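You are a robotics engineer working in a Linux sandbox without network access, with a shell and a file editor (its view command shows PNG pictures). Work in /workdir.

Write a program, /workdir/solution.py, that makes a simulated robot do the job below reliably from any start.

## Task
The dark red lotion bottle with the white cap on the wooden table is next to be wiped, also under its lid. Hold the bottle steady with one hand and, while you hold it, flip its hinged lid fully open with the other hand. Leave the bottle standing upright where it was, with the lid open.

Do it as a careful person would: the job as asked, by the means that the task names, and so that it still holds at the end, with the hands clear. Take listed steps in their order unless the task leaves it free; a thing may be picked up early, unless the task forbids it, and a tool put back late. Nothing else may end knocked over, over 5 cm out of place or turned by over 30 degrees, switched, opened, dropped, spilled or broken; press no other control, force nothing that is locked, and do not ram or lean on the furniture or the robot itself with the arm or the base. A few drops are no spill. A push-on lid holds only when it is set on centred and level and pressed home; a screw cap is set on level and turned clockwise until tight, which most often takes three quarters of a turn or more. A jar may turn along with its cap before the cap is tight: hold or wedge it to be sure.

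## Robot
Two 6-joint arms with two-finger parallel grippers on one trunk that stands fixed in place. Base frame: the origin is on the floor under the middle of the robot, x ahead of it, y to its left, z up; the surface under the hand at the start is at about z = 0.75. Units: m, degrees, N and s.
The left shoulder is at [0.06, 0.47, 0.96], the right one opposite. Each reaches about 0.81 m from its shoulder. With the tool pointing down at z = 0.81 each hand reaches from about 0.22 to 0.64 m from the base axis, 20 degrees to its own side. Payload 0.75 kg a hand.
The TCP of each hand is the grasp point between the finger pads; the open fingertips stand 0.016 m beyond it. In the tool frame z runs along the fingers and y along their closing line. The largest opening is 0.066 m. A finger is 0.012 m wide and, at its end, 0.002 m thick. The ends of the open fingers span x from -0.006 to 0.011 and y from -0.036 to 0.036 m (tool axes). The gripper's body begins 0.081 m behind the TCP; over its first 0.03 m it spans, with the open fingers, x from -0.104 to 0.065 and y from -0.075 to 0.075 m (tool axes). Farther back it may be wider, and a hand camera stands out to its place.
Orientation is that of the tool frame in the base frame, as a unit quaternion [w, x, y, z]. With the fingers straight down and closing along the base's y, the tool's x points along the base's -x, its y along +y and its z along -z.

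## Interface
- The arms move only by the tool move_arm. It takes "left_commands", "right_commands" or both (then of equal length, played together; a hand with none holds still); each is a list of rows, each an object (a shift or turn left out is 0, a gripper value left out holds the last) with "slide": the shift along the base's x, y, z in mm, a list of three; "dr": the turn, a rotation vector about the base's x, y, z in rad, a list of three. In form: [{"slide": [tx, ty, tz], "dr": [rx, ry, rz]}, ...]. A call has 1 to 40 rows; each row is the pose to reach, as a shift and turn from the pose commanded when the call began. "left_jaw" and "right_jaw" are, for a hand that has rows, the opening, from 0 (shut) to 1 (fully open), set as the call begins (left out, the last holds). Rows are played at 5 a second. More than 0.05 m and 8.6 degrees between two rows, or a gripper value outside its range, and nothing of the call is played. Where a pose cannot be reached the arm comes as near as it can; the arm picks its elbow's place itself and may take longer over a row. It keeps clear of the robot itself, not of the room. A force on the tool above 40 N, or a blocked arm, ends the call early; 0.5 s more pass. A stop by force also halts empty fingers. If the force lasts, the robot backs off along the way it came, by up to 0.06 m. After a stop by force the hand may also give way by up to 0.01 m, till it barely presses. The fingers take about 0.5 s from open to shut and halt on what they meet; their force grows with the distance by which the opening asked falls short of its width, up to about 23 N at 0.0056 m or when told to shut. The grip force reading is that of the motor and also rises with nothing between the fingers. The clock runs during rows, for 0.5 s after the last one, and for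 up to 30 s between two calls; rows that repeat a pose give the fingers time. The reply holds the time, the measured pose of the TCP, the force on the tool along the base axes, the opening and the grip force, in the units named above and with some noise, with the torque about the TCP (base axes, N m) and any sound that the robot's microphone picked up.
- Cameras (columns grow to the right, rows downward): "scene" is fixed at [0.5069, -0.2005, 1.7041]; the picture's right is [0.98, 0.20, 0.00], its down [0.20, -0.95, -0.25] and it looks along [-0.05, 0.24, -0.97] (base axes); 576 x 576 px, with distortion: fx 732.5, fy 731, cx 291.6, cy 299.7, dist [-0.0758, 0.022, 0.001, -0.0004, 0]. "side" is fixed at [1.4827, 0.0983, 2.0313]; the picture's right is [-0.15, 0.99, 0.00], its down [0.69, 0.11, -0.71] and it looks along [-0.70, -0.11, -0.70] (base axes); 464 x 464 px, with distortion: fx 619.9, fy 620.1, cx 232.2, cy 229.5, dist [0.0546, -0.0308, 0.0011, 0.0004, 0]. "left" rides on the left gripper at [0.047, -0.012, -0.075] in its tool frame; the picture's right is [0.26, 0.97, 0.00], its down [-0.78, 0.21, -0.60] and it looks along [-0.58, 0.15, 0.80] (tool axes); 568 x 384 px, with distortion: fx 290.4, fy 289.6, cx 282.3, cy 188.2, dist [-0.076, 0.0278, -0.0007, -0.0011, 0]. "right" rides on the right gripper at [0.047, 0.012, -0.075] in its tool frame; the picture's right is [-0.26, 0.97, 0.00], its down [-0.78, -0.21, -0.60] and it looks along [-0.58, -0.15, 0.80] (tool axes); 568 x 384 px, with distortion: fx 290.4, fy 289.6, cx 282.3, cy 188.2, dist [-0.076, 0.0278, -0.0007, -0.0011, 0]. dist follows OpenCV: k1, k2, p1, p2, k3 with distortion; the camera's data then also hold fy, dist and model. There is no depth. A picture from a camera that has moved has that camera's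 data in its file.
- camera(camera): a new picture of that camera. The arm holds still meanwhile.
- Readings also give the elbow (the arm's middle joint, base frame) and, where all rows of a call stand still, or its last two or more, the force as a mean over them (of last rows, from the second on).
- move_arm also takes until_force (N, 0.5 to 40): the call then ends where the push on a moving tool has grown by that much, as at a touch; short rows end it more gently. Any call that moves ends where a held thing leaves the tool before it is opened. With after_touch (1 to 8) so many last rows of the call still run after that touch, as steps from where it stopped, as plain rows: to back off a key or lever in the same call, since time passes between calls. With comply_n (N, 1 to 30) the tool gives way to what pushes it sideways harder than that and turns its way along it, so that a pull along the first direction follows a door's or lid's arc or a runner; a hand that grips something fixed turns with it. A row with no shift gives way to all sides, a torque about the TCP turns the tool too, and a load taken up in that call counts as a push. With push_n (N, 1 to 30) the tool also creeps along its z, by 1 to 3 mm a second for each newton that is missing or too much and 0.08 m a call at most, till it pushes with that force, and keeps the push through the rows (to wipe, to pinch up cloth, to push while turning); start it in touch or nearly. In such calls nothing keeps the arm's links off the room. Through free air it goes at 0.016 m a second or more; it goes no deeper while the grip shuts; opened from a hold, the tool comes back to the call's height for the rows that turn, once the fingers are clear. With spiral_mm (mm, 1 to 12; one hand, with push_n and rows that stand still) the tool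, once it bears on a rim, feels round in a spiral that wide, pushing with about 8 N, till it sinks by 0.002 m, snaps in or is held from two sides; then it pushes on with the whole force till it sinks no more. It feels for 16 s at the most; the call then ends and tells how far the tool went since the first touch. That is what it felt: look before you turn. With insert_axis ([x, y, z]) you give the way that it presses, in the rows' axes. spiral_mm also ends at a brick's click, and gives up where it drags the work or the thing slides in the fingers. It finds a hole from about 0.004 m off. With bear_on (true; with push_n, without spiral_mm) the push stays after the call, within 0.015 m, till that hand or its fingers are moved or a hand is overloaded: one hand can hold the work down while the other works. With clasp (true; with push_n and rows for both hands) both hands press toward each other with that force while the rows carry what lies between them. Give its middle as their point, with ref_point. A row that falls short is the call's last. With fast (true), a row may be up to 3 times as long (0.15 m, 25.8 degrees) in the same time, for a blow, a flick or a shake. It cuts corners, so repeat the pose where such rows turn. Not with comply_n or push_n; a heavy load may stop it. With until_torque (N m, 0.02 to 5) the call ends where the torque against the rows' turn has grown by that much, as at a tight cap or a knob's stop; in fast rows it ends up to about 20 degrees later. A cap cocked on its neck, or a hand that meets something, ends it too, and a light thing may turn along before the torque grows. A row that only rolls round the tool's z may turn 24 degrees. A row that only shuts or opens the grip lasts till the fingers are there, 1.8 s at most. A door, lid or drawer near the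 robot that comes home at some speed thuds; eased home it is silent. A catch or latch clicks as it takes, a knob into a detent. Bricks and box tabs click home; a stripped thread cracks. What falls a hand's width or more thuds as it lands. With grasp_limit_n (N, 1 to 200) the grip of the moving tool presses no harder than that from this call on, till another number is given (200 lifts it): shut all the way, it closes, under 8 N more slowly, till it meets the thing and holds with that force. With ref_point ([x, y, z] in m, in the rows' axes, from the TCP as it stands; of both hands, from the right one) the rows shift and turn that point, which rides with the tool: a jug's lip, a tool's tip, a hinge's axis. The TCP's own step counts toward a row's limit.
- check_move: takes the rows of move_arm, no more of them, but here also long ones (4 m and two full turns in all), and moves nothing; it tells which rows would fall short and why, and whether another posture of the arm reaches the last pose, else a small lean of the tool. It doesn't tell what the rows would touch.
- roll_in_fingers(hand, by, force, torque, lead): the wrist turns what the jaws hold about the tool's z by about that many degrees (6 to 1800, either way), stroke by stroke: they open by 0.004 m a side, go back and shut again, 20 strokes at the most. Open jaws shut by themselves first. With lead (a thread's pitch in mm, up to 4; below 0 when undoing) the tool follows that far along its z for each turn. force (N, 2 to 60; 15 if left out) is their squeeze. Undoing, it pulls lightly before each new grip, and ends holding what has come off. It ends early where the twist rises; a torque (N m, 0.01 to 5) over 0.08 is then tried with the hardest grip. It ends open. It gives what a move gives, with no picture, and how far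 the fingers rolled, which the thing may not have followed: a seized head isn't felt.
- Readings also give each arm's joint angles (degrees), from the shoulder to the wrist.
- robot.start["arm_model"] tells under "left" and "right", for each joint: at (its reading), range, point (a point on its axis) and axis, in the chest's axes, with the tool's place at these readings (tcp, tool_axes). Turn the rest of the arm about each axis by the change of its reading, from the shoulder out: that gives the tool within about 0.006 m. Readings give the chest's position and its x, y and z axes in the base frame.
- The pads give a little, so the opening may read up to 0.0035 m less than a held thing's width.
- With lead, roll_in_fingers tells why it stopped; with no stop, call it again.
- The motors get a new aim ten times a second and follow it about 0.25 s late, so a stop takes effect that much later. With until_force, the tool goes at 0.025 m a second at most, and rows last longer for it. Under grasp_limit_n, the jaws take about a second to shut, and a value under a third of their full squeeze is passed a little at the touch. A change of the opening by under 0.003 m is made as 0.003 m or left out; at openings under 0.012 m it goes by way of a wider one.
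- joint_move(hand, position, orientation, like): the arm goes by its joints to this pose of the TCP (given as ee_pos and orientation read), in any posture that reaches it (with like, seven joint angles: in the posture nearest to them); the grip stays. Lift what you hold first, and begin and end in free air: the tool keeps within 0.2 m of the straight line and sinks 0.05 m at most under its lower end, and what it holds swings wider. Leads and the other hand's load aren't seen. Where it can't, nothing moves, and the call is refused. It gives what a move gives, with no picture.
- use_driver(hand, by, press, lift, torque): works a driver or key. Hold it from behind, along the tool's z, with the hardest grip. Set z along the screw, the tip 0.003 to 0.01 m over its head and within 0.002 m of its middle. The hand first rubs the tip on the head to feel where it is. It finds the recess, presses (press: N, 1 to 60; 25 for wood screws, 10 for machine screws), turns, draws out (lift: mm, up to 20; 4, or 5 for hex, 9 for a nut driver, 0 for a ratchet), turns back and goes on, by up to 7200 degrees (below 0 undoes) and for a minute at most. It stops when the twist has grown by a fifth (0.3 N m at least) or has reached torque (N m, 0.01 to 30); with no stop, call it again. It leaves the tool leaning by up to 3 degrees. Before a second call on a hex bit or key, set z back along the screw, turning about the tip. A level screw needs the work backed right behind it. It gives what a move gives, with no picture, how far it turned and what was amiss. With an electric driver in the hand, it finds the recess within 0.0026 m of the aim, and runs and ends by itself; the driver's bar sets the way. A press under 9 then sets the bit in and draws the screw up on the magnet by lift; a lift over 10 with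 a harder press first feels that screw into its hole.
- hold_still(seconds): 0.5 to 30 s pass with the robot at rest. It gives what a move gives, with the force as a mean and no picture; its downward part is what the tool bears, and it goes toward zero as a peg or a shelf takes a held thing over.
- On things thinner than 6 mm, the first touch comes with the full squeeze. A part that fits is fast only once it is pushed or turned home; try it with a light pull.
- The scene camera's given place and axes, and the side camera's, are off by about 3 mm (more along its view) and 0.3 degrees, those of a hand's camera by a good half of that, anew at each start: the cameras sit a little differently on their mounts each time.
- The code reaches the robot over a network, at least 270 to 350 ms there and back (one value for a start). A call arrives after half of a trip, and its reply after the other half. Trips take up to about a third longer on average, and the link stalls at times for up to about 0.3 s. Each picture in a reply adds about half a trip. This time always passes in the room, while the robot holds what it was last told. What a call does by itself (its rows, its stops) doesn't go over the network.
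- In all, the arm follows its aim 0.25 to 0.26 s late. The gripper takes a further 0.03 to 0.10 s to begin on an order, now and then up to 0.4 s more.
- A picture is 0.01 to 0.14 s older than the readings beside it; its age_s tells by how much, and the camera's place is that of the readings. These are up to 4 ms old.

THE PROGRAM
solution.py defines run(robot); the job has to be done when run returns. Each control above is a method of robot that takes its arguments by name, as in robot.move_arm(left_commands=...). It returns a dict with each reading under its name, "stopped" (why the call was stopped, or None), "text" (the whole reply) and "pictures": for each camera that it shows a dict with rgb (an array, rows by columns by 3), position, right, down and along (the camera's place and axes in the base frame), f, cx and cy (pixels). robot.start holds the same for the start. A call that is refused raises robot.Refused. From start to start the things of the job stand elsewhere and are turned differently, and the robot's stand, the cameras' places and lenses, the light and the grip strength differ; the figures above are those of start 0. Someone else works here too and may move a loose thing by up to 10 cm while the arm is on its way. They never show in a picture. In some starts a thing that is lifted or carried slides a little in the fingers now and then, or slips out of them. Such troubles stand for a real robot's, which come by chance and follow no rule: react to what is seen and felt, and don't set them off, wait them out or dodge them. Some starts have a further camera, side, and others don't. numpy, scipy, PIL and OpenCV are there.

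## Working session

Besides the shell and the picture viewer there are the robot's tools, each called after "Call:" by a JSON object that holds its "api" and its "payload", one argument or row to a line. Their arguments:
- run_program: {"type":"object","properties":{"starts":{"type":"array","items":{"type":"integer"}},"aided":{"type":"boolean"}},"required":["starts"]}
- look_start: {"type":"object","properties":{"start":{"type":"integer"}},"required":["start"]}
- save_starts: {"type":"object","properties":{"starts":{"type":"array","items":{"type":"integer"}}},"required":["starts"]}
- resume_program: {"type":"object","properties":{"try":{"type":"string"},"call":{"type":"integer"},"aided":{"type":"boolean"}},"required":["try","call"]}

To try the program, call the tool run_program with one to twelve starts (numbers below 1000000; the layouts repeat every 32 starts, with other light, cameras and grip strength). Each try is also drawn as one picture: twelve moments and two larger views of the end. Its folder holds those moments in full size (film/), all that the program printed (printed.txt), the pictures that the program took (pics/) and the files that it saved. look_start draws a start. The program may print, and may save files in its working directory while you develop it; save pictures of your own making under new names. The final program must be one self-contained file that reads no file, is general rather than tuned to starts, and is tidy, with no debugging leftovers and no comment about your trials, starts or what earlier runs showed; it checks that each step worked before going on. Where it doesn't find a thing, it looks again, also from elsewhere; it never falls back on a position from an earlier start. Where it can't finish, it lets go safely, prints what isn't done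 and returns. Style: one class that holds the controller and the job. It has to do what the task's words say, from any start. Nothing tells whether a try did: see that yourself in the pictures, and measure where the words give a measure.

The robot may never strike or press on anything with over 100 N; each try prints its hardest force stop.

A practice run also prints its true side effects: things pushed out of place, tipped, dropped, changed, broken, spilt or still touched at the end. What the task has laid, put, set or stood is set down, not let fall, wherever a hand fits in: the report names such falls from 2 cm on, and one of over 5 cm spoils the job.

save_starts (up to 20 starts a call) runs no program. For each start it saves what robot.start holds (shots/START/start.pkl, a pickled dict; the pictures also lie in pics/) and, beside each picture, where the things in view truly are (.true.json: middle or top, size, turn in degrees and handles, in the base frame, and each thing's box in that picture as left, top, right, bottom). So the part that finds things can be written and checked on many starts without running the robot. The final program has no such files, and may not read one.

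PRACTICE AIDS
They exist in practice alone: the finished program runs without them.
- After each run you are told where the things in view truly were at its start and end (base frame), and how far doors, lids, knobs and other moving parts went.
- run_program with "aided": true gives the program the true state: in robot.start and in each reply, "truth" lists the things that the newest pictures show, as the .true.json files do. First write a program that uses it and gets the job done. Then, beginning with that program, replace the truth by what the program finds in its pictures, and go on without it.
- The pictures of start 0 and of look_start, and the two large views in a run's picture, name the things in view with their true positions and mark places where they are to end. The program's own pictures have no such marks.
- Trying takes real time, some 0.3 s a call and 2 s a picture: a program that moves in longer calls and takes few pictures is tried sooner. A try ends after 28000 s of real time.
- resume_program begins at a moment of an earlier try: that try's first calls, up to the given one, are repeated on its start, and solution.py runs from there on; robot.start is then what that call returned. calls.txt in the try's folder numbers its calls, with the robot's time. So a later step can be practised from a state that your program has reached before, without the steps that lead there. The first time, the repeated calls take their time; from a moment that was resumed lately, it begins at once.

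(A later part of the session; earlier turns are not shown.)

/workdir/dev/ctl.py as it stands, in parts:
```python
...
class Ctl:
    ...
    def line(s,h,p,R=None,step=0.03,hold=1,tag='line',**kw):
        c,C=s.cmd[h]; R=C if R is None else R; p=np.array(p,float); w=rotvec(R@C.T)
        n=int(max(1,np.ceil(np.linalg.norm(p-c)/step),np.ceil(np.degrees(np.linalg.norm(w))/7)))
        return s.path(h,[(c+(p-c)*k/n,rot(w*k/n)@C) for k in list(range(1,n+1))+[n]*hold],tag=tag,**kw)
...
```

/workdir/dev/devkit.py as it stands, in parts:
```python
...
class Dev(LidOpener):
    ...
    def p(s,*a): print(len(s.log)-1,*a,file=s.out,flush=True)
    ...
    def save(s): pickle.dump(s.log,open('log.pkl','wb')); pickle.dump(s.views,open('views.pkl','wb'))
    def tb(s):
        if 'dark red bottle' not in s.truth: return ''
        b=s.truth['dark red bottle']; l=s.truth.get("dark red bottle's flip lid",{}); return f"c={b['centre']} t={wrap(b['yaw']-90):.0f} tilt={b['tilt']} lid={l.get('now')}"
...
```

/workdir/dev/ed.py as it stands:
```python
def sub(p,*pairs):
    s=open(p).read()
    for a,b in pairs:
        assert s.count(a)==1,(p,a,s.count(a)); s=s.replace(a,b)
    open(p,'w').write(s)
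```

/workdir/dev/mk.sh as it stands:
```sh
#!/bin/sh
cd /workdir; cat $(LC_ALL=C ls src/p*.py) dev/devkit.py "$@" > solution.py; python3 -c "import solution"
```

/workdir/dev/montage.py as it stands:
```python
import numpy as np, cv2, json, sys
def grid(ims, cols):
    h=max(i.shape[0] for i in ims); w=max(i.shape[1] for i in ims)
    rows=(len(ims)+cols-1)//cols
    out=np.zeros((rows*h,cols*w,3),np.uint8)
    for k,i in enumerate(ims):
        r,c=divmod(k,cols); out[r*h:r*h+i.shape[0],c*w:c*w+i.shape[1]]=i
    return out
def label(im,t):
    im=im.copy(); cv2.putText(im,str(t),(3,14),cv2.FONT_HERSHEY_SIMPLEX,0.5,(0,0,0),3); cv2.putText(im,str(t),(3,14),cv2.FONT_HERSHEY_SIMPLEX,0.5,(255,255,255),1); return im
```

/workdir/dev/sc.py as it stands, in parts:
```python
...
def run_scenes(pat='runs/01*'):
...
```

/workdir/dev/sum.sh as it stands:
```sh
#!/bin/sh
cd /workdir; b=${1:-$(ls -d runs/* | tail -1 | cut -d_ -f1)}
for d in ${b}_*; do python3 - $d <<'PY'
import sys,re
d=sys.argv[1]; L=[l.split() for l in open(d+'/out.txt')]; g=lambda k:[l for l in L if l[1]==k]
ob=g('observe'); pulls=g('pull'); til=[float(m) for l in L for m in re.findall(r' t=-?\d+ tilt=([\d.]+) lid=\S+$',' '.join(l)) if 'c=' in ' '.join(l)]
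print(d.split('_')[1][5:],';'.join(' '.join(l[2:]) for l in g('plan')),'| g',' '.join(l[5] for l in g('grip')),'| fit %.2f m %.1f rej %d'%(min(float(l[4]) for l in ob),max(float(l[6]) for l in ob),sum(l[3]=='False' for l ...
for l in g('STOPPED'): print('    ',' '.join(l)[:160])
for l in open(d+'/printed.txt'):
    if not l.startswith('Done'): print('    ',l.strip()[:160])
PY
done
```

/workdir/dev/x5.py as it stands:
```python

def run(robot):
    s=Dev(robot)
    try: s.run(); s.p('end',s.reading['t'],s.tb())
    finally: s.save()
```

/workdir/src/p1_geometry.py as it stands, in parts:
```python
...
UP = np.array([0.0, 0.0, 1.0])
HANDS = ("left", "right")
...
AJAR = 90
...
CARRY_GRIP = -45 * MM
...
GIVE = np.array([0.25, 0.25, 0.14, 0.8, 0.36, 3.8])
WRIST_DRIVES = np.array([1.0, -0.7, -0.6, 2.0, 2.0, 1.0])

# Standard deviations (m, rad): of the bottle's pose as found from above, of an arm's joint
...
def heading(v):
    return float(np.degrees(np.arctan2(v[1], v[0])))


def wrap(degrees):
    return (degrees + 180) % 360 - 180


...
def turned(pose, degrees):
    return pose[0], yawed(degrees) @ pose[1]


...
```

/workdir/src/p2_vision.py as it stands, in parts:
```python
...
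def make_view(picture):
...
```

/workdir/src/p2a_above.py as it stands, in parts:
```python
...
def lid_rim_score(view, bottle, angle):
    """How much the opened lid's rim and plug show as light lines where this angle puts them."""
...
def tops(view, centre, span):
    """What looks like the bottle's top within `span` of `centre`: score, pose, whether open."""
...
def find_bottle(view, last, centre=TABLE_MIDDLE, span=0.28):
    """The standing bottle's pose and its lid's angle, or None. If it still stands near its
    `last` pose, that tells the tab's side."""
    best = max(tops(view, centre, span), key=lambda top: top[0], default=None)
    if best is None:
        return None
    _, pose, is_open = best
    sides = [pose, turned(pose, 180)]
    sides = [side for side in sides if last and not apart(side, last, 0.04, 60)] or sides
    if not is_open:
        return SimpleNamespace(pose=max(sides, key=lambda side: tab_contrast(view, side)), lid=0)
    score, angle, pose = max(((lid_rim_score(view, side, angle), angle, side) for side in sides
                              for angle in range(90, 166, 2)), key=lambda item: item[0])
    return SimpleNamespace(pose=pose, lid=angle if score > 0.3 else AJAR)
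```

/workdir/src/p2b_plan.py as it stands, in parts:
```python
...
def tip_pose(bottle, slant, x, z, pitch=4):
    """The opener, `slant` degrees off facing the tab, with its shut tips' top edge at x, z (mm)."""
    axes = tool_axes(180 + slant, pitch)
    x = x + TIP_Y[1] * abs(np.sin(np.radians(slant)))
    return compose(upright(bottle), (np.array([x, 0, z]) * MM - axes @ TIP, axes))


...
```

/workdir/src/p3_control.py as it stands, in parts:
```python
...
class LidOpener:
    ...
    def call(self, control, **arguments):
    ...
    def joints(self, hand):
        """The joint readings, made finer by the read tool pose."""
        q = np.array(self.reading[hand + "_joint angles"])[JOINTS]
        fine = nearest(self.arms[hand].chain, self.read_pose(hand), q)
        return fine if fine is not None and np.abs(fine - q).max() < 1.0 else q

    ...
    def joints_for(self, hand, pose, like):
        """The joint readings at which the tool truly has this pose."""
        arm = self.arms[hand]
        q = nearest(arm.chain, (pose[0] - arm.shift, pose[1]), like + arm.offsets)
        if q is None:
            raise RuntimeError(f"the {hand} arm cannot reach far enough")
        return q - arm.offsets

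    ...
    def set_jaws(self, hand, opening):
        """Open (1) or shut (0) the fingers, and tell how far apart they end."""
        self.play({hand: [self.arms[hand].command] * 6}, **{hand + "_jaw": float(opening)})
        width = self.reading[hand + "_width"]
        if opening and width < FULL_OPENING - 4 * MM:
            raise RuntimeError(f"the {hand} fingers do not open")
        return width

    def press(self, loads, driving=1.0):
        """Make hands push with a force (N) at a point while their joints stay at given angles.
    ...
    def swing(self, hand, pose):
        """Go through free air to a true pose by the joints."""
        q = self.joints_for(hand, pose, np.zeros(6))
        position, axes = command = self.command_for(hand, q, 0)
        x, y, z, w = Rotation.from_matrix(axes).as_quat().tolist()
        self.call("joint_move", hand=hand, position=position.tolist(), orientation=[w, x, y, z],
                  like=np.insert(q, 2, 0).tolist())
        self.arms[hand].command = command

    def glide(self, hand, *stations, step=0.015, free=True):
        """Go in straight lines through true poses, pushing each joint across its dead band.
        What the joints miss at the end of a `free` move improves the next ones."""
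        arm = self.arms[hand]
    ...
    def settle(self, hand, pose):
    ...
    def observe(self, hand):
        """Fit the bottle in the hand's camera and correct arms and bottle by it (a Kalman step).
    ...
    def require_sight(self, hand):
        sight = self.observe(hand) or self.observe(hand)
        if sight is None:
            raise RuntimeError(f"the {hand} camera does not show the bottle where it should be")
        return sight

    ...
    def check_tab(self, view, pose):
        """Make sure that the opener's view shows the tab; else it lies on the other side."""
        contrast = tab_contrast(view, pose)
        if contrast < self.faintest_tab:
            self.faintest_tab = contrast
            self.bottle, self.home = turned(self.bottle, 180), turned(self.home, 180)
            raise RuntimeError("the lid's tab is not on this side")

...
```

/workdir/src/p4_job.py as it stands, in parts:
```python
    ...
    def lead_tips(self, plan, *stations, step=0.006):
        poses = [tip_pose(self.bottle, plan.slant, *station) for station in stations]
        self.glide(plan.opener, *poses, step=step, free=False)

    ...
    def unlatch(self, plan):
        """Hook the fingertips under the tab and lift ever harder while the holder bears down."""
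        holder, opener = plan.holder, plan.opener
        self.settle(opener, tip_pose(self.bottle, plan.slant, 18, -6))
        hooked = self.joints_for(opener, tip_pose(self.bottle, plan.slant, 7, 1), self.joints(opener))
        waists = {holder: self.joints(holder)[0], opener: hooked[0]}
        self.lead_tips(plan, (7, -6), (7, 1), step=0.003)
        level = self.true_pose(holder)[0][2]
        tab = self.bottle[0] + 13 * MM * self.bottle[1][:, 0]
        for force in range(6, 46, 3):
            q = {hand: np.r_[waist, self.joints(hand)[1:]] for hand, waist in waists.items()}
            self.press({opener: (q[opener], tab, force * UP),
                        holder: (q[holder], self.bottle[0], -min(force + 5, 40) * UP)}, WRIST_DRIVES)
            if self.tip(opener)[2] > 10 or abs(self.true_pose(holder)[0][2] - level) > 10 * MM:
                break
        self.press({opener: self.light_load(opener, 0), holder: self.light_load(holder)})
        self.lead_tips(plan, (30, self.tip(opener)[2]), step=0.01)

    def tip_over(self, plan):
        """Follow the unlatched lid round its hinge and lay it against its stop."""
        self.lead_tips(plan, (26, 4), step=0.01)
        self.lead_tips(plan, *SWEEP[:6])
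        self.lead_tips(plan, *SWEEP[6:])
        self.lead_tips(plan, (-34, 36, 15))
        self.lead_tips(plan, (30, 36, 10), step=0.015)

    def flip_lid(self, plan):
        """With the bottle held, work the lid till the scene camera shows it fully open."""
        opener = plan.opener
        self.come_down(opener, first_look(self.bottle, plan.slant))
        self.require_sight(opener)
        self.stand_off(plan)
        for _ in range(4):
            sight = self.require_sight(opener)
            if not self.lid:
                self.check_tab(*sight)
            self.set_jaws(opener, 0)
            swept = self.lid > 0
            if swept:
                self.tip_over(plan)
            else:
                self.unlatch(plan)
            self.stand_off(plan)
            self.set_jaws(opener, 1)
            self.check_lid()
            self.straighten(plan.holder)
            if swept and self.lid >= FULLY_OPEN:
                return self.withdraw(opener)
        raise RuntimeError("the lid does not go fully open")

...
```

View /workdir/v/a.png

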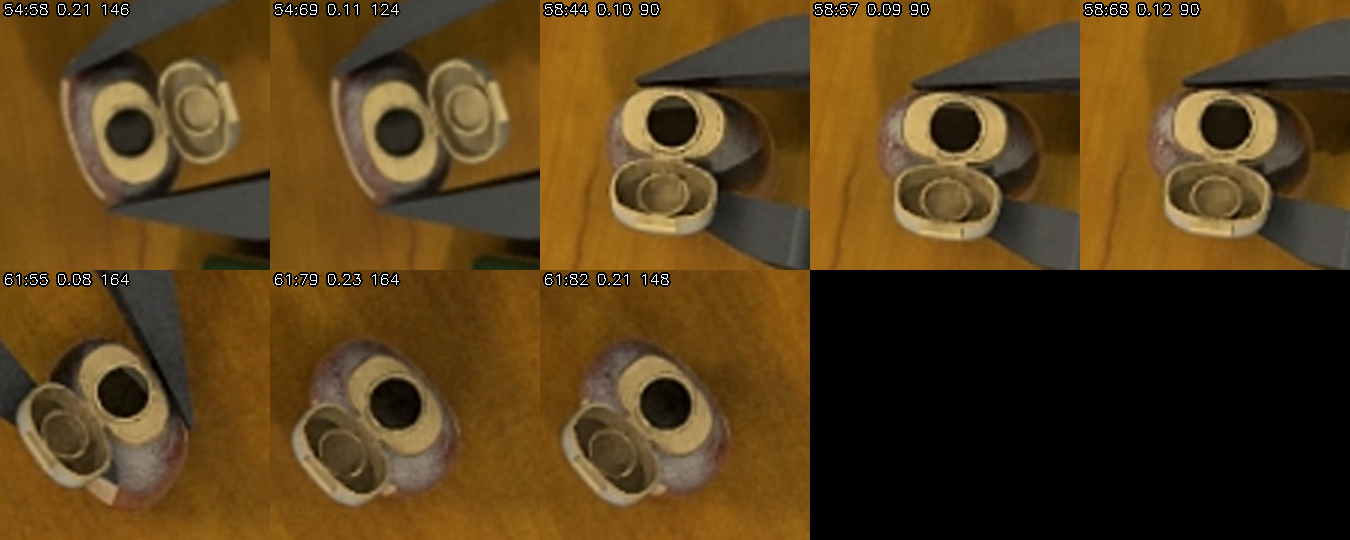

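```bash
cd /workdir && cat > dev/t3.py <<'EOF'
from sc import *
rows=[]
for run,i,n,pic,B,lid in run_scenes('runs/01[2345]*'):
    if lid is None or lid<20: continue
    v=make_view(pic); T=list(tops(v,B[0],.05))
    if not T: print(run,i,lid,'no top'); continue
    sc,pose,op=max(T,key=lambda t:t[0]); pose=max([pose,turned(pose,180)],key=lambda p:p[1][:,0]@B[1][:,0])
    s,a,y=max((lid_rim_score(v,turned(pose,y),a),a,y) for a in range(90,166,2) for y in range(-6,7,2))
    w=max(lid_rim_score(v,turned(pose,180+y),a) for a in range(90,166,2) for y in range(-6,7,2))
    rows.append((lid,a,s,w,wrap(heading(pose[1][:,0])+y-heading(B[1][:,0]))))
rows=np.array(sorted(rows)); full=rows[rows[:,0]>147]; np.set_printoptions(precision=2)
print(len(full),np.percentile(full,[0,5,50,95,100],axis=0).T); print(' '.join('%.0f>%.0f(%.2f)'%tuple(r[:3]) for r in rows[rows[:,0]<=147]),rows[:,3].max())
log=pickle.load(open('runs/015_start57/log.pkl','rb')); print(log[27][1],log[25][2]['right_joint angles'],log[25][2]['left_ee_pos'],log[25][2]['left_joint angles'])
for r in sorted(glob.glob('runs/015*')):
    log=pickle.load(open(r+'/log.pkl','rb'))
    print(r[-2:],[(kw['hand'][0],np.round(kw['like']).astype(int).tolist()) for c,kw,_ in log if c=='joint_move' and abs(kw['position'][1])<.27][:2])
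EOF
python3 dev/t3.py
```

```text
runs/013_start47 39 150.0 no top
80 [[147.60 148.56 150.00 150.00 150.00]
 [144.00 146.00 148.00 154.00 164.00]
 [  0.53   0.57   0.71   0.82   0.88]
 [  0.00   0.01   0.06   0.15   0.18]
 [ -2.00  -2.00  -0.00   1.00   2.00]]
96>118(0.22) 99>120(0.15) 102>102(0.30) 102>104(0.42) 103>104(0.20) 104>102(0.42) 106>106(0.43) 107>130(0.18) 111>112(0.32) 111>112(0.40) 111>114(0.44) 113>114(0.36) 115>114(0.35) 117>118(0.22) 118>120(0.68) 119>118(0.32) 119>120(0.60) 125>134(0.42) 125>128(0.49) 131>132(0.56) 132>136(0.62) 137>142(0.69) 137>136(0.65) 137>136(0.68) 137>138(0.68) 138>140(0.70) 138>140(0.72) 138>140(0.47) 139>144(0.63) 141>142(0.68) 142>146(0.73) 142>142(0.62) 143>144(0.68) 147>150(0.65) 147>146(0.58) 0.18056799471378326
{'hand': 'right', 'position': [0.508254120396489, -0.06578607963706107, 1.05837284581758], 'orientation': [0.469952744343132, -0.5288042907814282, 0.5750648356251258, 0.4108660060931748], 'like': [26.241707232074134, 29.0831112227024, 0.0, 81.42936318921, -93.25744798370937, -55.41014563015926, 74.52260854786456]} [35.8, -18.2, 0.0, 101.9, -0.9, 86.6, 5.7] [0.5174, 0.0566, 0.8764] [25.9, 50.3, 0.0, 80.5, -77.8, -61.7, 46.0]
51 [('l', [60, 18, 0, 103, 66, -40, -53]), ('r', [16, 37, 0, 67, -101, -74, 78])]
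52 [('l', [29, 24, 0, 92, -79, -48, 63]), ('r', [13, 40, 0, 62, 77, 84, -101])]
53 [('l', [67, 12, 0, 111, 80, -57, -57]), ('r', [30, 26, 0, 87, -89, -50, 72])]
54 [('l', [39, 5, 0, 122, -20, -28, 16]), ('r', [22, 37, 0, 67, -100, -70, 79])]
56 [('l', [12, 42, 0, 61, -99, -84, 78]), ('r', [69, 30, 0, 80, 93, -53, -76])]
57 [('l', [23, 5, 0, 122, -57, -40, 43]), ('r', [26, 29, 0, 81, -93, -55, 75])]
58 [('l', [11, 13, 0, 110, -89, -71, 58]), ('r', [79, 32, 0, 76, 96, -61, -77])]
59 [('r', [35, 10, 0, 115, -39, -30, 32]), ('l', [20, 32, 0, 77, -97, -64, 76])]
60 [('l', [67, 47, 0, 52, -79, 93, 100]), ('r', [33, 24, 0, 90, -83, -39, 69])]
61 [('r', [67, 9, 0, 116, 76, -54, -54]), ('l', [31, 24, 0, 90, -88, -49, 70])]
63 [('r', [57, 24, 0, 93, 84, -56, -65]), ('l', [29, 25, 0, 88, -85, -42, 71])]
64 [('r', [45, 12, 0, 111, 51, -33, -41]), ('l', [23, 33, 0, 75, -96, -59, 77])]
```

```bash
cd /workdir && PYTHONPATH=dev python3 - <<'EOF'
from ed import sub
sub('src/p2a_above.py',('''    score, angle, pose = max(((lid_rim_score(view, side, angle), angle, side) for side in sides
                              for angle in range(90, 166, 2)), key=lambda item: item[0])
    return SimpleNamespace(pose=pose, lid=angle if score > 0.3 else AJAR)
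''','''    poses = [turned(side, turn) for side in sides for turn in range(-6, 7, 2)]
    score, angle, pose = max(((lid_rim_score(view, trial, angle), angle, trial) for trial in poses
                              for angle in range(90, 166, 2)), key=lambda item: item[0])
    return SimpleNamespace(pose=pose, lid=angle if score > 0.35 else AJAR)
'''))
sub('src/p3_control.py',('''        """Go through free air to a true pose by the joints."""
''','''        """Go through free air to a true pose: by the joints, or else in a straight line."""
'''),('''        self.call("joint_move", hand=hand, position=position.tolist(), orientation=[w, x, y, z],
                  like=np.insert(q, 2, 0).tolist())
        self.arms[hand].command = command
''','''        try:
            self.call("joint_move", hand=hand, position=position.tolist(), orientation=[w, x, y, z],
                      like=np.insert(q, 2, 0).tolist())
            self.arms[hand].command = command
        except self.robot.Refused:
            self.glide(hand, pose, step=0.02, free=False)
'''))
sub('src/p4_job.py',('''        hooked = self.joints_for(opener, tip_pose(self.bottle, plan.slant, 7, 1), self.joints(opener))
        waists = {holder: self.joints(holder)[0], opener: hooked[0]}
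''','''        hooked = tip_pose(self.bottle, plan.slant, 7, 1)
        anchors = {holder: self.joints(holder),
                   opener: self.joints_for(opener, hooked, self.joints(opener))}
'''),('''            q = {hand: np.r_[waist, self.joints(hand)[1:]] for hand, waist in waists.items()}
            self.press({opener: (q[opener], tab, force * UP),
                        holder: (q[holder], self.bottle[0], -min(force + 5, 40) * UP)}, WRIST_DRIVES)
''','''            q = {hand: np.where(KEPT_JOINTS, anchors[hand], self.joints(hand)) for hand in HANDS}
            self.press({opener: (q[opener], tab, force * UP),
                        holder: (q[holder], tab, -min(force + 5, 40) * UP)}, WRIST_DRIVES)
'''),('''            sight = self.require_sight(opener)
            if not self.lid:
                self.check_tab(*sight)
            self.set_jaws(opener, 0)
            swept = self.lid > 0
            if swept:
                self.tip_over(plan)
            else:
                self.unlatch(plan)
''','''            swept = self.lid > 0
            if swept:
                self.observe(opener)
                self.tip_over(plan)
            else:
                self.check_tab(*self.require_sight(opener))
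                self.unlatch(plan)
'''),('''        holder, opener = plan.holder, plan.opener
        self.settle(''','''        holder, opener = plan.holder, plan.opener
        self.set_jaws(opener, 0)
        self.settle('''),('''        self.lead_tips(plan, (26, 4), step=0.01)
''','''        self.set_jaws(plan.opener, 0)
        self.lead_tips(plan, (26, 4), step=0.01)
'''))
sub('src/p1_geometry.py',('''WRIST_DRIVES = np.array([1.0, -0.7, -0.6, 2.0, 2.0, 1.0])
''','''# Under a hard pull: which joints drive it, and which are kept from creeping away.
WRIST_DRIVES = np.array([1.0, -0.7, -0.6, 2.0, 2.0, 1.0])
KEPT_JOINTS = np.array([True, False, False, False, False, True])
'''))
EOF
sh dev/mk.sh dev/x5.py
```

```text
(no output)
```

Call:
{"api": "run_program", "payload": {
  "starts": [47,53,57,61],
  "aided": true
}}

```text
start 47: the program ran to its end; ended at 126 s after 61 calls; force stops 0; side effects: none; picture: runs/016_start47/film.png
truly, at the start (base frame, m): dark red bottle middle [0.571, -0.008, 0.83], turned -134.0 degrees; dark red bottle's flip lid middle [0.571, -0.008, 0.912], turned to -0.0 degrees (shut 0.0, open 150.0)
truly, at the end (base frame, m): dark red bottle middle [0.563, -0.011, 0.83], turned -132.0 degrees; dark red bottle's flip lid middle [0.582, -0.028, 0.909], turned to 150.0 degrees (shut 0.0, open 150.0)
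truly, parts that move: dark red bottle's flip lid turns from 0 (shut) to 150 (open) degrees: -0 at the start, -0 to 150 on the way, 150 at the end; dark green bottle's flip lid turns from 0 (shut) to 150 (open) degrees: -0 at the start, -0 to -0 on the way, -0 at the end; lilac bottle's flip lid turns from 0 (shut) to 150 (open) degrees: -0 at the start, -0 to -0 on the way, -0 at the end
Done: the bottle stands where it was, with its lid fully open.

start 53: the program ran to its end; ended at 117 s after 57 calls; force stops 0; side effects: none; picture: runs/016_start53/film.png
truly, at the start (base frame, m): dark red bottle middle [0.507, 0.074, 0.83], turned -11.0 degrees; dark red bottle's flip lid middle [0.507, 0.074, 0.912], turned to -0.0 degrees (shut 0.0, open 150.0)
truly, at the end (base frame, m): dark red bottle middle [0.504, 0.073, 0.83], turned -11.0 degrees; dark red bottle's flip lid middle [0.509, 0.097, 0.909], turned to 150.0 degrees (shut 0.0, open 150.0); small trash bin middle [0.58, -0.5, 0.831], turned -60.0 degrees
truly, parts that move: dark red bottle's flip lid turns from 0 (shut) to 150 (open) degrees: -0 at the start, -0 to 150 on the way, 150 at the end; dark green bottle's flip lid turns from 0 (shut) to 150 (open) degrees: -0 at the start, -0 to -0 on the way, -0 at the end; lilac bottle's flip lid turns from 0 (shut) to 150 (open) degrees: -0 at the start, -0 to -0 on the way, -0 at the end
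Done: the bottle stands where it was, with its lid fully open.

start 57: the program ran to its end; ended at 162 s after 77 calls; force stops 0; side effects: none; picture: runs/016_start57/film.png
truly, at the start (base frame, m): dark red bottle middle [0.528, 0.085, 0.83], turned 35.0 degrees; dark red bottle's flip lid middle [0.528, 0.085, 0.912], turned to -0.0 degrees (shut 0.0, open 150.0)
truly, at the end (base frame, m): dark red bottle middle [0.528, 0.085, 0.83], turned 30.0 degrees; dark red bottle's flip lid middle [0.515, 0.107, 0.909], turned to 150.0 degrees (shut 0.0, open 150.0)
truly, parts that move: dark red bottle's flip lid turns from 0 (shut) to 150 (open) degrees: -0 at the start, -0 to 150 on the way, 150 at the end; dark green bottle's flip lid turns from 0 (shut) to 150 (open) degrees: -0 at the start, -0 to -0 on the way, -0 at the end; lilac bottle's flip lid turns from 0 (shut) to 150 (open) degrees: -0 at the start, -0 to -0 on the way, -0 at the end
Done: the bottle stands where it was, with its lid fully open.

start 61: the program ran to its end; ended at 125 s after 60 calls; force stops 0; side effects: none; picture: runs/016_start61/film.png
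truly, at the start (base frame, m): dark red bottle middle [0.492, -0.069, 0.83], turned -168.0 degrees; dark red bottle's flip lid middle [0.492, -0.069, 0.912], turned to -0.0 degrees (shut 0.0, open 150.0); dark green bottle middle [0.673, 0.141, 0.77], turned 166.0 degrees
truly, at the end (base frame, m): dark red bottle middle [0.489, -0.068, 0.83], turned -168.0 degrees; dark red bottle's flip lid middle [0.494, -0.093, 0.909], turned to 150.0 degrees (shut 0.0, open 150.0)
truly, parts that move: dark red bottle's flip lid turns from 0 (shut) to 150 (open) degrees: -0 at the start, -0 to 150 on the way, 150 at the end; dark green bottle's flip lid turns from 0 (shut) to 150 (open) degrees: -0 at the start, -0 to -0 on the way, -0 at the end; lilac bottle's flip lid turns from 0 (shut) to 150 (open) degrees: -0 at the start, -0 to -0 on the way, -0 at the end
Done: the bottle stands where it was, with its lid fully open.
```

```bash
cd /workdir && sh dev/sum.sh; L(){ grep -E "$2" runs/016_start$1/out.txt | sed 's/  */ /g; s/\[ /[/g' | cut -c1-${3:-170}; echo; }; L 47 'pull|check|straight|sweep' 190; L 61 'pull|check' 190; L 57 'STOP' 
```

```text
47 right -90 0 None | g 21.1 | fit 0.57 m 2.4 rej 0 | tab 0.43 | pull 27 | lid 144 146 | tilt 4.0 | moved 0 righted 1 locates 2 | t 125.4
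53 left 90 0 None | g 30.6 | fit 0.62 m 1.9 rej 0 | tab 1.05 | pull 27 | lid 148 148 | tilt 2.0 | moved 0 righted 0 locates 2 | t 116.8
57 left 0 -10 ('left', 0) | g 32.7 33.1 33.5 | fit 0.67 m 1.4 rej 0 | tab 0.87 | pull 21 | lid 134 150 | tilt 2.0 | moved 2 righted 0 locates 2 | t 161.0
61 right -90 0 None | g 32.6 | fit 0.62 m 2.8 rej 0 | tab 0.54 | pull 27 | lid 134 148 | tilt 2.0 | moved 0 righted 0 locates 2 | t 124.2
26 pull 6 tip [8.5 -2.2 -1.5] [0.41, -0.13, -2.01] lead 27 holder [-1.2 0.3 -33.4] [-1.88, -3.22, 3.94] 0.0325 c=[0.572, -0.01, 0.83] t=136 tilt=1 lid=0.0
27 pull 9 tip [8.5 -3.4 -0.5] [-2.19, 1.61, -3.92] lead 35 holder [-1.4 0.4 -33.3] [2.9, 0.12, 5.93] 0.0325 c=[0.572, -0.01, 0.83] t=136 tilt=1 lid=0.1
28 pull 12 tip [8.6 -3.4 -0.4] [1.96, -2.42, -7.79] lead 44 holder [-1.4 0.5 -33.3] [3.48, 1.68, 8.57] 0.0325 c=[0.572, -0.011, 0.83] t=136 tilt=1 lid=0.2
29 pull 15 tip [8.6 -3.9 0.3] [-1.09, 0.23, -9.37] lead 51 holder [-0.6 0.4 -33.4] [4.2, 2.15, 10.07] 0.0325 c=[0.571, -0.011, 0.831] t=137 tilt=2 lid=0.3
30 pull 18 tip [8.8 -4.4 1.3] [0.92, -2.32, -13.7] lead 59 holder [-0.0 0.4 -33.1] [3.23, 0.94, 13.83] 0.0329 c=[0.57, -0.011, 0.831] t=138 tilt=3 lid=0.4
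31 pull 21 tip [8.7 -4.7 1.5] [1.63, -3.38, -16.33] lead 68 holder [0.3 0.4 -33.3] [0.18, -2.02, 17.88] 0.0329 c=[0.569, -0.011, 0.831] t=138 tilt=4 lid=0.4
32 pull 24 tip [8.9 -4.8 1.7] [2.37, -5.35, -19.66] lead 77 holder [0.3 0.3 -33.3] [0.03, -2.61, 19.77] 0.0329 c=[0.569, -0.01, 0.831] t=138 tilt=4 lid=0.5
33 pull 27 tip [5.1 -11.0 49.3] [1.53, -2.7, -12.24] lead 39 holder [5.0 0.7 -35.2] [-2.74, -3.85, 23.39] 0.0333 c=[0.566, -0.009, 0.831] t=138 tilt=3 lid=147.0
38 check_lid 144 c=[0.567, -0.008, 0.831] t=138 tilt=3 lid=147.1
41 straight est [563.4 -11.3 830.0] t=132 tilt=0.0 lid=144 c=[0.562, -0.01, 0.831] t=138 tilt=2 lid=147.1
46 sweep tip [-39.2 -0.0 21.6] [-2.2, 3.7, 2.1] lead 13 holder [1.5 2.0 -36.8] [-1.4, -1.3, 6.4] 0.0333 c=[0.562, -0.011, 0.831] t=138 tilt=2 lid=150.0
51 check_lid 146 c=[0.561, -0.011, 0.831] t=138 tilt=2 lid=150.0
52 straight est [561.3 -12.5 829.5] t=137 tilt=1.3 lid=146 c=[0.561, -0.011, 0.831] t=138 tilt=2 lid=150.0

27 pull 6 tip [8.5 0.1 -2.2] [-4.94, 4.72, -1.29] lead 27 holder [-0.3 -2.6 -34.9] [-0.26, -1.36, 3.91] 0.0321 c=[0.493, -0.071, 0.83] t=101 tilt=1 lid=-0.0
28 pull 9 tip [8.7 -0.4 -0.2] [4.0, -2.16, -5.05] lead 33 holder [-0.3 -2.7 -34.9] [-0.95, -1.52, 6.12] 0.0321 c=[0.493, -0.071, 0.83] t=101 tilt=1 lid=0.1
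29 pull 12 tip [8.9 -0.6 0.2] [2.63, -1.37, -8.13] lead 43 holder [-0.0 -2.9 -34.8] [0.03, 0.73, 8.12] 0.0319 c=[0.492, -0.071, 0.83] t=101 tilt=1 lid=0.2
30 pull 15 tip [8.7 -0.9 0.7] [5.17, -3.24, -11.35] lead 50 holder [0.3 -2.6 -34.7] [1.86, 2.29, 10.63] 0.0319 c=[0.492, -0.07, 0.831] t=101 tilt=2 lid=0.3
31 pull 18 tip [8.8 -0.9 0.9] [-0.33, 2.05, -13.52] lead 58 holder [0.3 -2.6 -34.6] [3.69, 4.53, 12.51] 0.0319 c=[0.492, -0.07, 0.831] t=102 tilt=2 lid=0.4
32 pull 21 tip [8.7 -0.9 1.2] [1.41, -0.53, -15.65] lead 66 holder [0.4 -2.4 -34.6] [1.64, 2.26, 17.37] 0.0319 c=[0.492, -0.07, 0.831] t=102 tilt=2 lid=0.4
33 pull 24 tip [8.9 -1.1 1.2] [2.3, -0.98, -18.78] lead 74 holder [0.6 -2.7 -34.6] [1.28, 1.67, 19.01] 0.0319 c=[0.492, -0.07, 0.831] t=102 tilt=2 lid=0.5
34 pull 27 tip [6.2 -4.5 46.7] [0.5, 0.03, -7.64] lead 38 holder [3.3 -1.0 -36.2] [1.53, 2.94, 22.09] 0.0321 c=[0.489, -0.068, 0.83] t=102 tilt=0 lid=132.9
39 check_lid 134 c=[0.489, -0.069, 0.83] t=102 tilt=1 lid=132.9
50 check_lid 148 c=[0.489, -0.069, 0.83] t=102 tilt=1 lid=150.0
```

```bash
cd /workdir && cat > dev/x6.py <<'EOF'

FAULT={(491,64):'refuse',(495,68):'blind',(476,-46):'blind',(563,-85):'side',(522,131):'side',(467,87):'moved',(569,35):'moved2',(550,-18):'slip',(488,11):'stop',(612,-94):'oblique',(515,-31):'ajar',(507,-1):'oblique'}
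class Faulty(Dev):
    def once(s,k):
        if s.fault==k and k not in s.done: s.done.add(k); s.p('FAULT',k); return True
    def call(s,control,**kw):
        if s.fault=='refuse' and control=='joint_move' and len(s.log)>3: raise s.robot.Refused('test')
        return super().call(control,**kw)
    def look(s,camera):
        v=super().look(camera)
        if s.fault=='blind' and camera=='scene': v.log[:]=4
        return v
    def locate(s):
        super().locate()
        if s.once('side'): s.bottle=s.home=turned(s.bottle,180)
        if s.once('moved') or s.once('moved2'): s.bottle=s.home=s.bottle[0]+[.02,-.06,0],s.bottle[1]; s.skip=s.fault=='moved2'
    def check_unmoved(s):
        if s.skip: s.skip=False
        else: super().check_unmoved()
    def unlatch(s,plan):
        b=s.bottle
        if s.once('slip'): s.bottle=b[0]+.007*b[1][:,0],b[1]
        super().unlatch(plan); s.bottle=b
        if s.once('ajar'): raise RuntimeError('test')
    def press(s,loads,*a):
        if a and loads[s.plan.opener][2][2]>10 and s.once('stop'):
            q,p,f=loads[s.plan.holder]; loads[s.plan.holder]=q,p,-58*UP
        super().press(loads,*a)
def run(robot):
    c=[t for t in robot.start['truth'] if t['name']=='dark red bottle'][0]['centre']
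    Faulty.fault=FAULT.get((round(c[0]*1000),round(c[1]*1000))); Faulty.done=set(); Faulty.skip=False
    s=Faulty(robot); print('fault',s.fault)
    if s.fault=='oblique':
        for w in (0,90,180,15,165): s.shunned[w,CARRY_GRIP]=3
    try: s.run(); s.p('end',s.reading['t'],s.tb())
    finally: s.save()
EOF
sh dev/mk.sh dev/x6.py
```

```text
(no output)
```

Call:
{"api": "run_program", "payload": {
  "starts": [65,66,67,68,69,70,72,73,75,96,77,82],
  "aided": true
}}

```text
start 65: the program ran to its end; ended at 123 s after 56 calls; force stops 0; side effects: none; picture: runs/017_start65/film.png
truly, at the start (base frame, m): dark red bottle middle [0.491, 0.064, 0.83], turned 13.0 degrees; dark red bottle's flip lid middle [0.491, 0.064, 0.912], turned to -0.0 degrees (shut 0.0, open 150.0); dark green bottle middle [0.673, 0.191, 0.77], turned 166.0 degrees; dark green bottle's flip lid middle [0.694, 0.271, 0.77], turned to -0.0 degrees (shut 0.0, open 150.0)
truly, at the end (base frame, m): dark red bottle middle [0.494, 0.06, 0.83], turned 13.0 degrees; dark red bottle's flip lid middle [0.488, 0.084, 0.909], turned to 150.0 degrees (shut 0.0, open 150.0)
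truly, parts that move: dark red bottle's flip lid turns from 0 (shut) to 150 (open) degrees: -0 at the start, -0 to 150 on the way, 150 at the end; dark green bottle's flip lid turns from 0 (shut) to 150 (open) degrees: -0 at the start, -0 to -0 on the way, -0 at the end; lilac bottle's flip lid turns from 0 (shut) to 150 (open) degrees: -0 at the start, -0 to -0 on the way, -0 at the end; beige bottle's flip lid turns from 0 (shut) to 150 (open) degrees: -0 at the start, -0 to -0 on the way, -0 at the end
fault refuse
Done: the bottle stands where it was, with its lid fully open.

start 66: the program ran to its end; ended at 189 s after 88 calls; force stops 0; side effects: none; picture: runs/017_start66/film.png
truly, at the start (base frame, m): dark red bottle middle [0.495, 0.068, 0.83], turned 122.0 degrees; dark red bottle's flip lid middle [0.495, 0.068, 0.912], turned to -0.0 degrees (shut 0.0, open 150.0); dark green bottle middle [0.673, 0.141, 0.77], turned 166.0 degrees; dark green bottle's flip lid middle [0.694, 0.221, 0.77], turned to -0.0 degrees (shut 0.0, open 150.0)
truly, at the end (base frame, m): dark red bottle middle [0.493, 0.071, 0.83], turned 122.0 degrees; dark red bottle's flip lid middle [0.472, 0.057, 0.909], turned to 150.0 degrees (shut 0.0, open 150.0)
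truly, parts that move: dark red bottle's flip lid turns from 0 (shut) to 150 (open) degrees: -0 at the start, -0 to 150 on the way, 150 at the end; dark green bottle's flip lid turns from 0 (shut) to 150 (open) degrees: -0 at the start, -0 to -0 on the way, -0 at the end; lilac bottle's flip lid turns from 0 (shut) to 150 (open) degrees: -0 at the start, -0 to -0 on the way, -0 at the end
fault blind
Setback: the lid does not go fully open
Done: the bottle stands where it was, with its lid fully open.

start 67: the program ran to its end; ended at 195 s after 91 calls; force stops 0; side effects: none; picture: runs/017_start67/film.png
truly, at the start (base frame, m): dark red bottle middle [0.476, -0.046, 0.83], turned 15.0 degrees; dark red bottle's flip lid middle [0.476, -0.046, 0.912], turned to -0.0 degrees (shut 0.0, open 150.0); dark green bottle middle [0.623, 0.141, 0.77], turned 166.0 degrees; dark green bottle's flip lid middle [0.644, 0.221, 0.77], turned to -0.0 degrees (shut 0.0, open 150.0)
truly, at the end (base frame, m): dark red bottle middle [0.476, -0.046, 0.83], turned 15.0 degrees; dark red bottle's flip lid middle [0.47, -0.022, 0.909], turned to 150.0 degrees (shut 0.0, open 150.0); small trash bin middle [0.58, -0.5, 0.831], turned -60.0 degrees
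truly, parts that move: dark red bottle's flip lid turns from 0 (shut) to 150 (open) degrees: -0 at the start, -0 to 150 on the way, 150 at the end; dark green bottle's flip lid turns from 0 (shut) to 150 (open) degrees: -0 at the start, -0 to -0 on the way, -0 at the end; lilac bottle's flip lid turns from 0 (shut) to 150 (open) degrees: -0 at the start, -0 to -0 on the way, -0 at the end; beige bottle's flip lid turns from 0 (shut) to 150 (open) degrees: -0 at the start, -0 to -0 on the way, -0 at the end
fault blind
Setback: the lid does not go fully open
Done: the bottle stands where it was, with its lid fully open.

start 68: the program ran to its end; ended at 284 s after 129 calls; force stops 0; side effects: none; picture: runs/017_start68/film.png
truly, at the start (base frame, m): dark red bottle middle [0.563, -0.085, 0.83], turned -45.0 degrees; dark red bottle's flip lid middle [0.563, -0.085, 0.912], turned to -0.0 degrees (shut 0.0, open 150.0); dark green bottle middle [0.673, 0.141, 0.77], turned 166.0 degrees
truly, at the end (base frame, m): dark red bottle middle [0.564, -0.078, 0.83], turned -42.0 degrees; dark red bottle's flip lid middle [0.581, -0.059, 0.909], turned to 150.0 degrees (shut 0.0, open 150.0)
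truly, parts that move: dark red bottle's flip lid turns from 0 (shut) to 150 (open) degrees: -0 at the start, -0 to 150 on the way, 150 at the end; dark green bottle's flip lid turns from 0 (shut) to 150 (open) degrees: -0 at the start, -0 to -0 on the way, -0 at the end; lilac bottle's flip lid turns from 0 (shut) to 150 (open) degrees: -0 at the start, -0 to -0 on the way, -0 at the end; beige bottle's flip lid turns from 0 (shut) to 150 (open) degrees: -0 at the start, -0 to -0 on the way, -0 at the end
fault side
Setback: the lid's tab is not on this side
Done: the bottle stands where it was, with its lid fully open.

start 69: the program ran to its end; ended at 252 s after 111 calls; force stops 0; side effects: none; picture: runs/017_start69/film.png
truly, at the start (base frame, m): dark red bottle middle [0.522, 0.131, 0.83], turned -4.0 degrees; dark red bottle's flip lid middle [0.522, 0.131, 0.912], turned to -0.0 degrees (shut 0.0, open 150.0)
truly, at the end (base frame, m): dark red bottle middle [0.521, 0.133, 0.83], turned -2.0 degrees; dark red bottle's flip lid middle [0.522, 0.158, 0.909], turned to 150.0 degrees (shut 0.0, open 150.0)
truly, parts that move: dark red bottle's flip lid turns from 0 (shut) to 150 (open) degrees: -0 at the start, -0 to 150 on the way, 150 at the end; dark green bottle's flip lid turns from 0 (shut) to 150 (open) degrees: -0 at the start, -0 to -0 on the way, -0 at the end; lilac bottle's flip lid turns from 0 (shut) to 150 (open) degrees: -0 at the start, -0 to -0 on the way, -0 at the end
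fault side
Setback: the lid's tab is not on this side
Done: the bottle stands where it was, with its lid fully open.

start 70: the program ran to its end; ended at 139 s after 65 calls; force stops 0; side effects: none; picture: runs/017_start70/film.png
truly, at the start (base frame, m): dark red bottle middle [0.467, 0.087, 0.83], turned -13.0 degrees; dark red bottle's flip lid middle [0.467, 0.087, 0.912], turned to -0.0 degrees (shut 0.0, open 150.0); dark green bottle middle [0.623, 0.141, 0.77], turned 166.0 degrees
truly, at the end (base frame, m): dark red bottle middle [0.465, 0.08, 0.83], turned -11.0 degrees; dark red bottle's flip lid middle [0.47, 0.105, 0.909], turned to 150.0 degrees (shut 0.0, open 150.0); small trash bin middle [0.58, -0.5, 0.831], turned -60.0 degrees
truly, parts that move: dark red bottle's flip lid turns from 0 (shut) to 150 (open) degrees: -0 at the start, -0 to 150 on the way, 150 at the end; dark green bottle's flip lid turns from 0 (shut) to 150 (open) degrees: -0 at the start, -0 to -0 on the way, -0 at the end; lilac bottle's flip lid turns from 0 (shut) to 150 (open) degrees: -0 at the start, -0 to -0 on the way, -0 at the end
fault moved
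Setback: the bottle has been moved
Done: the bottle stands where it was, with its lid fully open.

start 72: the program ran to its end; ended at 354 s after 161 calls; force stops 0; side effects: none; picture: runs/017_start72/film.png
truly, at the start (base frame, m): dark red bottle middle [0.569, 0.035, 0.83], turned 151.0 degrees; dark red bottle's flip lid middle [0.569, 0.035, 0.912], turned to -0.0 degrees (shut 0.0, open 150.0); dark green bottle middle [0.623, 0.191, 0.77], turned 166.0 degrees
truly, at the end (base frame, m): dark red bottle middle [0.587, -0.027, 0.83], turned -28.0 degrees; dark red bottle's flip lid middle [0.599, -0.004, 0.909], turned to 150.0 degrees (shut 0.0, open 150.0); small trash bin middle [0.58, -0.45, 0.831], turned -60.0 degrees
truly, parts that move: dark red bottle's flip lid turns from 0 (shut) to 150 (open) degrees: -0 at the start, -0 to 150 on the way, 150 at the end; beige bottle's flip lid turns from 0 (shut) to 150 (open) degrees: -0 at the start, -0 to -0 on the way, -0 at the end; dark green bottle's flip lid turns from 0 (shut) to 150 (open) degrees: -0 at the start, -0 to -0 on the way, -0 at the end; lilac bottle's flip lid turns from 0 (shut) to 150 (open) degrees: -0 at the start, -0 to -0 on the way, -0 at the end; olive bottle's flip lid turns from 0 (shut) to 150 (open) degrees: -0 at the start, -0 to -0 on the way, -0 at the end
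fault moved2
Setback: the lid's tab is not on this side
Done: the bottle stands where it was, with its lid fully open.

start 73: the program ran to its end; ended at 147 s after 73 calls; force stops 0; side effects: none; picture: runs/017_start73/film.png
truly, at the start (base frame, m): dark red bottle middle [0.55, -0.018, 0.83], turned -109.0 degrees; dark red bottle's flip lid middle [0.55, -0.018, 0.912], turned to -0.0 degrees (shut 0.0, open 150.0)
truly, at the end (base frame, m): dark red bottle middle [0.553, -0.022, 0.83], turned -108.0 degrees; dark red bottle's flip lid middle [0.577, -0.03, 0.909], turned to 150.0 degrees (shut 0.0, open 150.0); small trash bin middle [0.58, -0.5, 0.831], turned -60.0 degrees
truly, parts that move: dark red bottle's flip lid turns from 0 (shut) to 150 (open) degrees: -0 at the start, -0 to 150 on the way, 150 at the end; dark green bottle's flip lid turns from 0 (shut) to 150 (open) degrees: -0 at the start, -0 to -0 on the way, -0 at the end; lilac bottle's flip lid turns from 0 (shut) to 150 (open) degrees: -0 at the start, -0 to -0 on the way, -0 at the end
fault slip
Done: the bottle stands where it was, with its lid fully open.

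start 75: the program ran to its end; ended at 286 s after 130 calls; force stops 1, the hardest at 40 N; side effects: none; picture: runs/017_start75/film.png
truly, at the start (base frame, m): dark red bottle middle [0.488, 0.011, 0.83], turned 146.0 degrees; dark red bottle's flip lid middle [0.488, 0.011, 0.912], turned to -0.0 degrees (shut 0.0, open 150.0)
truly, at the end (base frame, m): dark red bottle middle [0.487, 0.011, 0.83], turned 141.0 degrees; dark red bottle's flip lid middle [0.471, -0.009, 0.909], turned to 150.0 degrees (shut 0.0, open 150.0); small trash bin middle [0.58, -0.5, 0.831], turned -60.0 degrees
truly, parts that move: dark red bottle's flip lid turns from 0 (shut) to 150 (open) degrees: -0 at the start, -0 to 150 on the way, 150 at the end; dark green bottle's flip lid turns from 0 (shut) to 150 (open) degrees: -0 at the start, -0 to -0 on the way, -0 at the end; lilac bottle's flip lid turns from 0 (shut) to 150 (open) degrees: -0 at the start, -0 to -0 on the way, -0 at the end
fault stop
Setback: a move was stopped: stopped in row 10 (right hand): the force on the tool passed its limit at 40 N (the readings are from after the stop); the commanded pose is now the measured one
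Done: the bottle stands where it was, with its lid fully open.

start 96: the program ran to its end; ended at 211 s after 95 calls; force stops 0; side effects: none; picture: runs/017_start96/film.png
truly, at the start (base frame, m): dark red bottle middle [0.612, -0.094, 0.83], turned 109.0 degrees; dark red bottle's flip lid middle [0.612, -0.094, 0.912], turned to -0.0 degrees (shut 0.0, open 150.0)
truly, at the end (base frame, m): dark red bottle middle [0.612, -0.092, 0.83], turned 122.0 degrees; dark red bottle's flip lid middle [0.59, -0.105, 0.909], turned to 150.0 degrees (shut 0.0, open 150.0)
truly, parts that move: dark red bottle's flip lid turns from 0 (shut) to 150 (open) degrees: -0 at the start, -0 to 150 on the way, 150 at the end; dark green bottle's flip lid turns from 0 (shut) to 150 (open) degrees: -0 at the start, -0 to -0 on the way, -0 at the end; lilac bottle's flip lid turns from 0 (shut) to 150 (open) degrees: -0 at the start, -0 to -0 on the way, -0 at the end; beige bottle's flip lid turns from 0 (shut) to 150 (open) degrees: -0 at the start, -0 to -0 on the way, -0 at the end
fault oblique
Done: the bottle stands where it was, with its lid fully open.

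start 77: the program ran to its end; ended at 254 s after 115 calls; force stops 0; side effects: none; picture: runs/017_start77/film.png
truly, at the start (base frame, m): dark red bottle middle [0.515, -0.031, 0.83], turned -38.0 degrees; dark red bottle's flip lid middle [0.515, -0.031, 0.912], turned to -0.0 degrees (shut 0.0, open 150.0); dark green bottle middle [0.673, 0.141, 0.77], turned 166.0 degrees
truly, at the end (base frame, m): dark red bottle middle [0.513, -0.03, 0.83], turned -37.0 degrees; dark red bottle's flip lid middle [0.529, -0.01, 0.909], turned to 150.0 degrees (shut 0.0, open 150.0)
truly, parts that move: dark red bottle's flip lid turns from 0 (shut) to 150 (open) degrees: -0 at the start, -0 to 150 on the way, 150 at the end; dark green bottle's flip lid turns from 0 (shut) to 150 (open) degrees: -0 at the start, -0 to -0 on the way, -0 at the end; lilac bottle's flip lid turns from 0 (shut) to 150 (open) degrees: -0 at the start, -0 to -0 on the way, -0 at the end; beige bottle's flip lid turns from 0 (shut) to 150 (open) degrees: -0 at the start, -0 to -0 on the way, -0 at the end
fault ajar
Setback: test
Done: the bottle stands where it was, with its lid fully open.

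start 82: the program ran to its end; ended at 119 s after 58 calls; force stops 0; side effects: none; picture: runs/017_start82/film.png
truly, at the start (base frame, m): dark red bottle middle [0.507, -0.001, 0.83], turned 128.0 degrees; dark red bottle's flip lid middle [0.507, -0.001, 0.912], turned to -0.0 degrees (shut 0.0, open 150.0); dark green bottle middle [0.623, 0.141, 0.77], turned 166.0 degrees; dark green bottle's flip lid middle [0.644, 0.221, 0.77], turned to -0.0 degrees (shut 0.0, open 150.0)
truly, at the end (base frame, m): dark red bottle middle [0.509, 0.001, 0.83], turned 127.0 degrees; dark red bottle's flip lid middle [0.488, -0.014, 0.909], turned to 150.0 degrees (shut 0.0, open 150.0); small trash bin middle [0.58, -0.5, 0.831], turned -60.0 degrees
truly, parts that move: dark red bottle's flip lid turns from 0 (shut) to 150 (open) degrees: -0 at the start, -0 to 150 on the way, 150 at the end; dark green bottle's flip lid turns from 0 (shut) to 150 (open) degrees: -0 at the start, -0 to -0 on the way, -0 at the end; lilac bottle's flip lid turns from 0 (shut) to 150 (open) degrees: -0 at the start, -0 to -0 on the way, -0 at the end
fault oblique
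Done: the bottle stands where it was, with its lid fully open.
```

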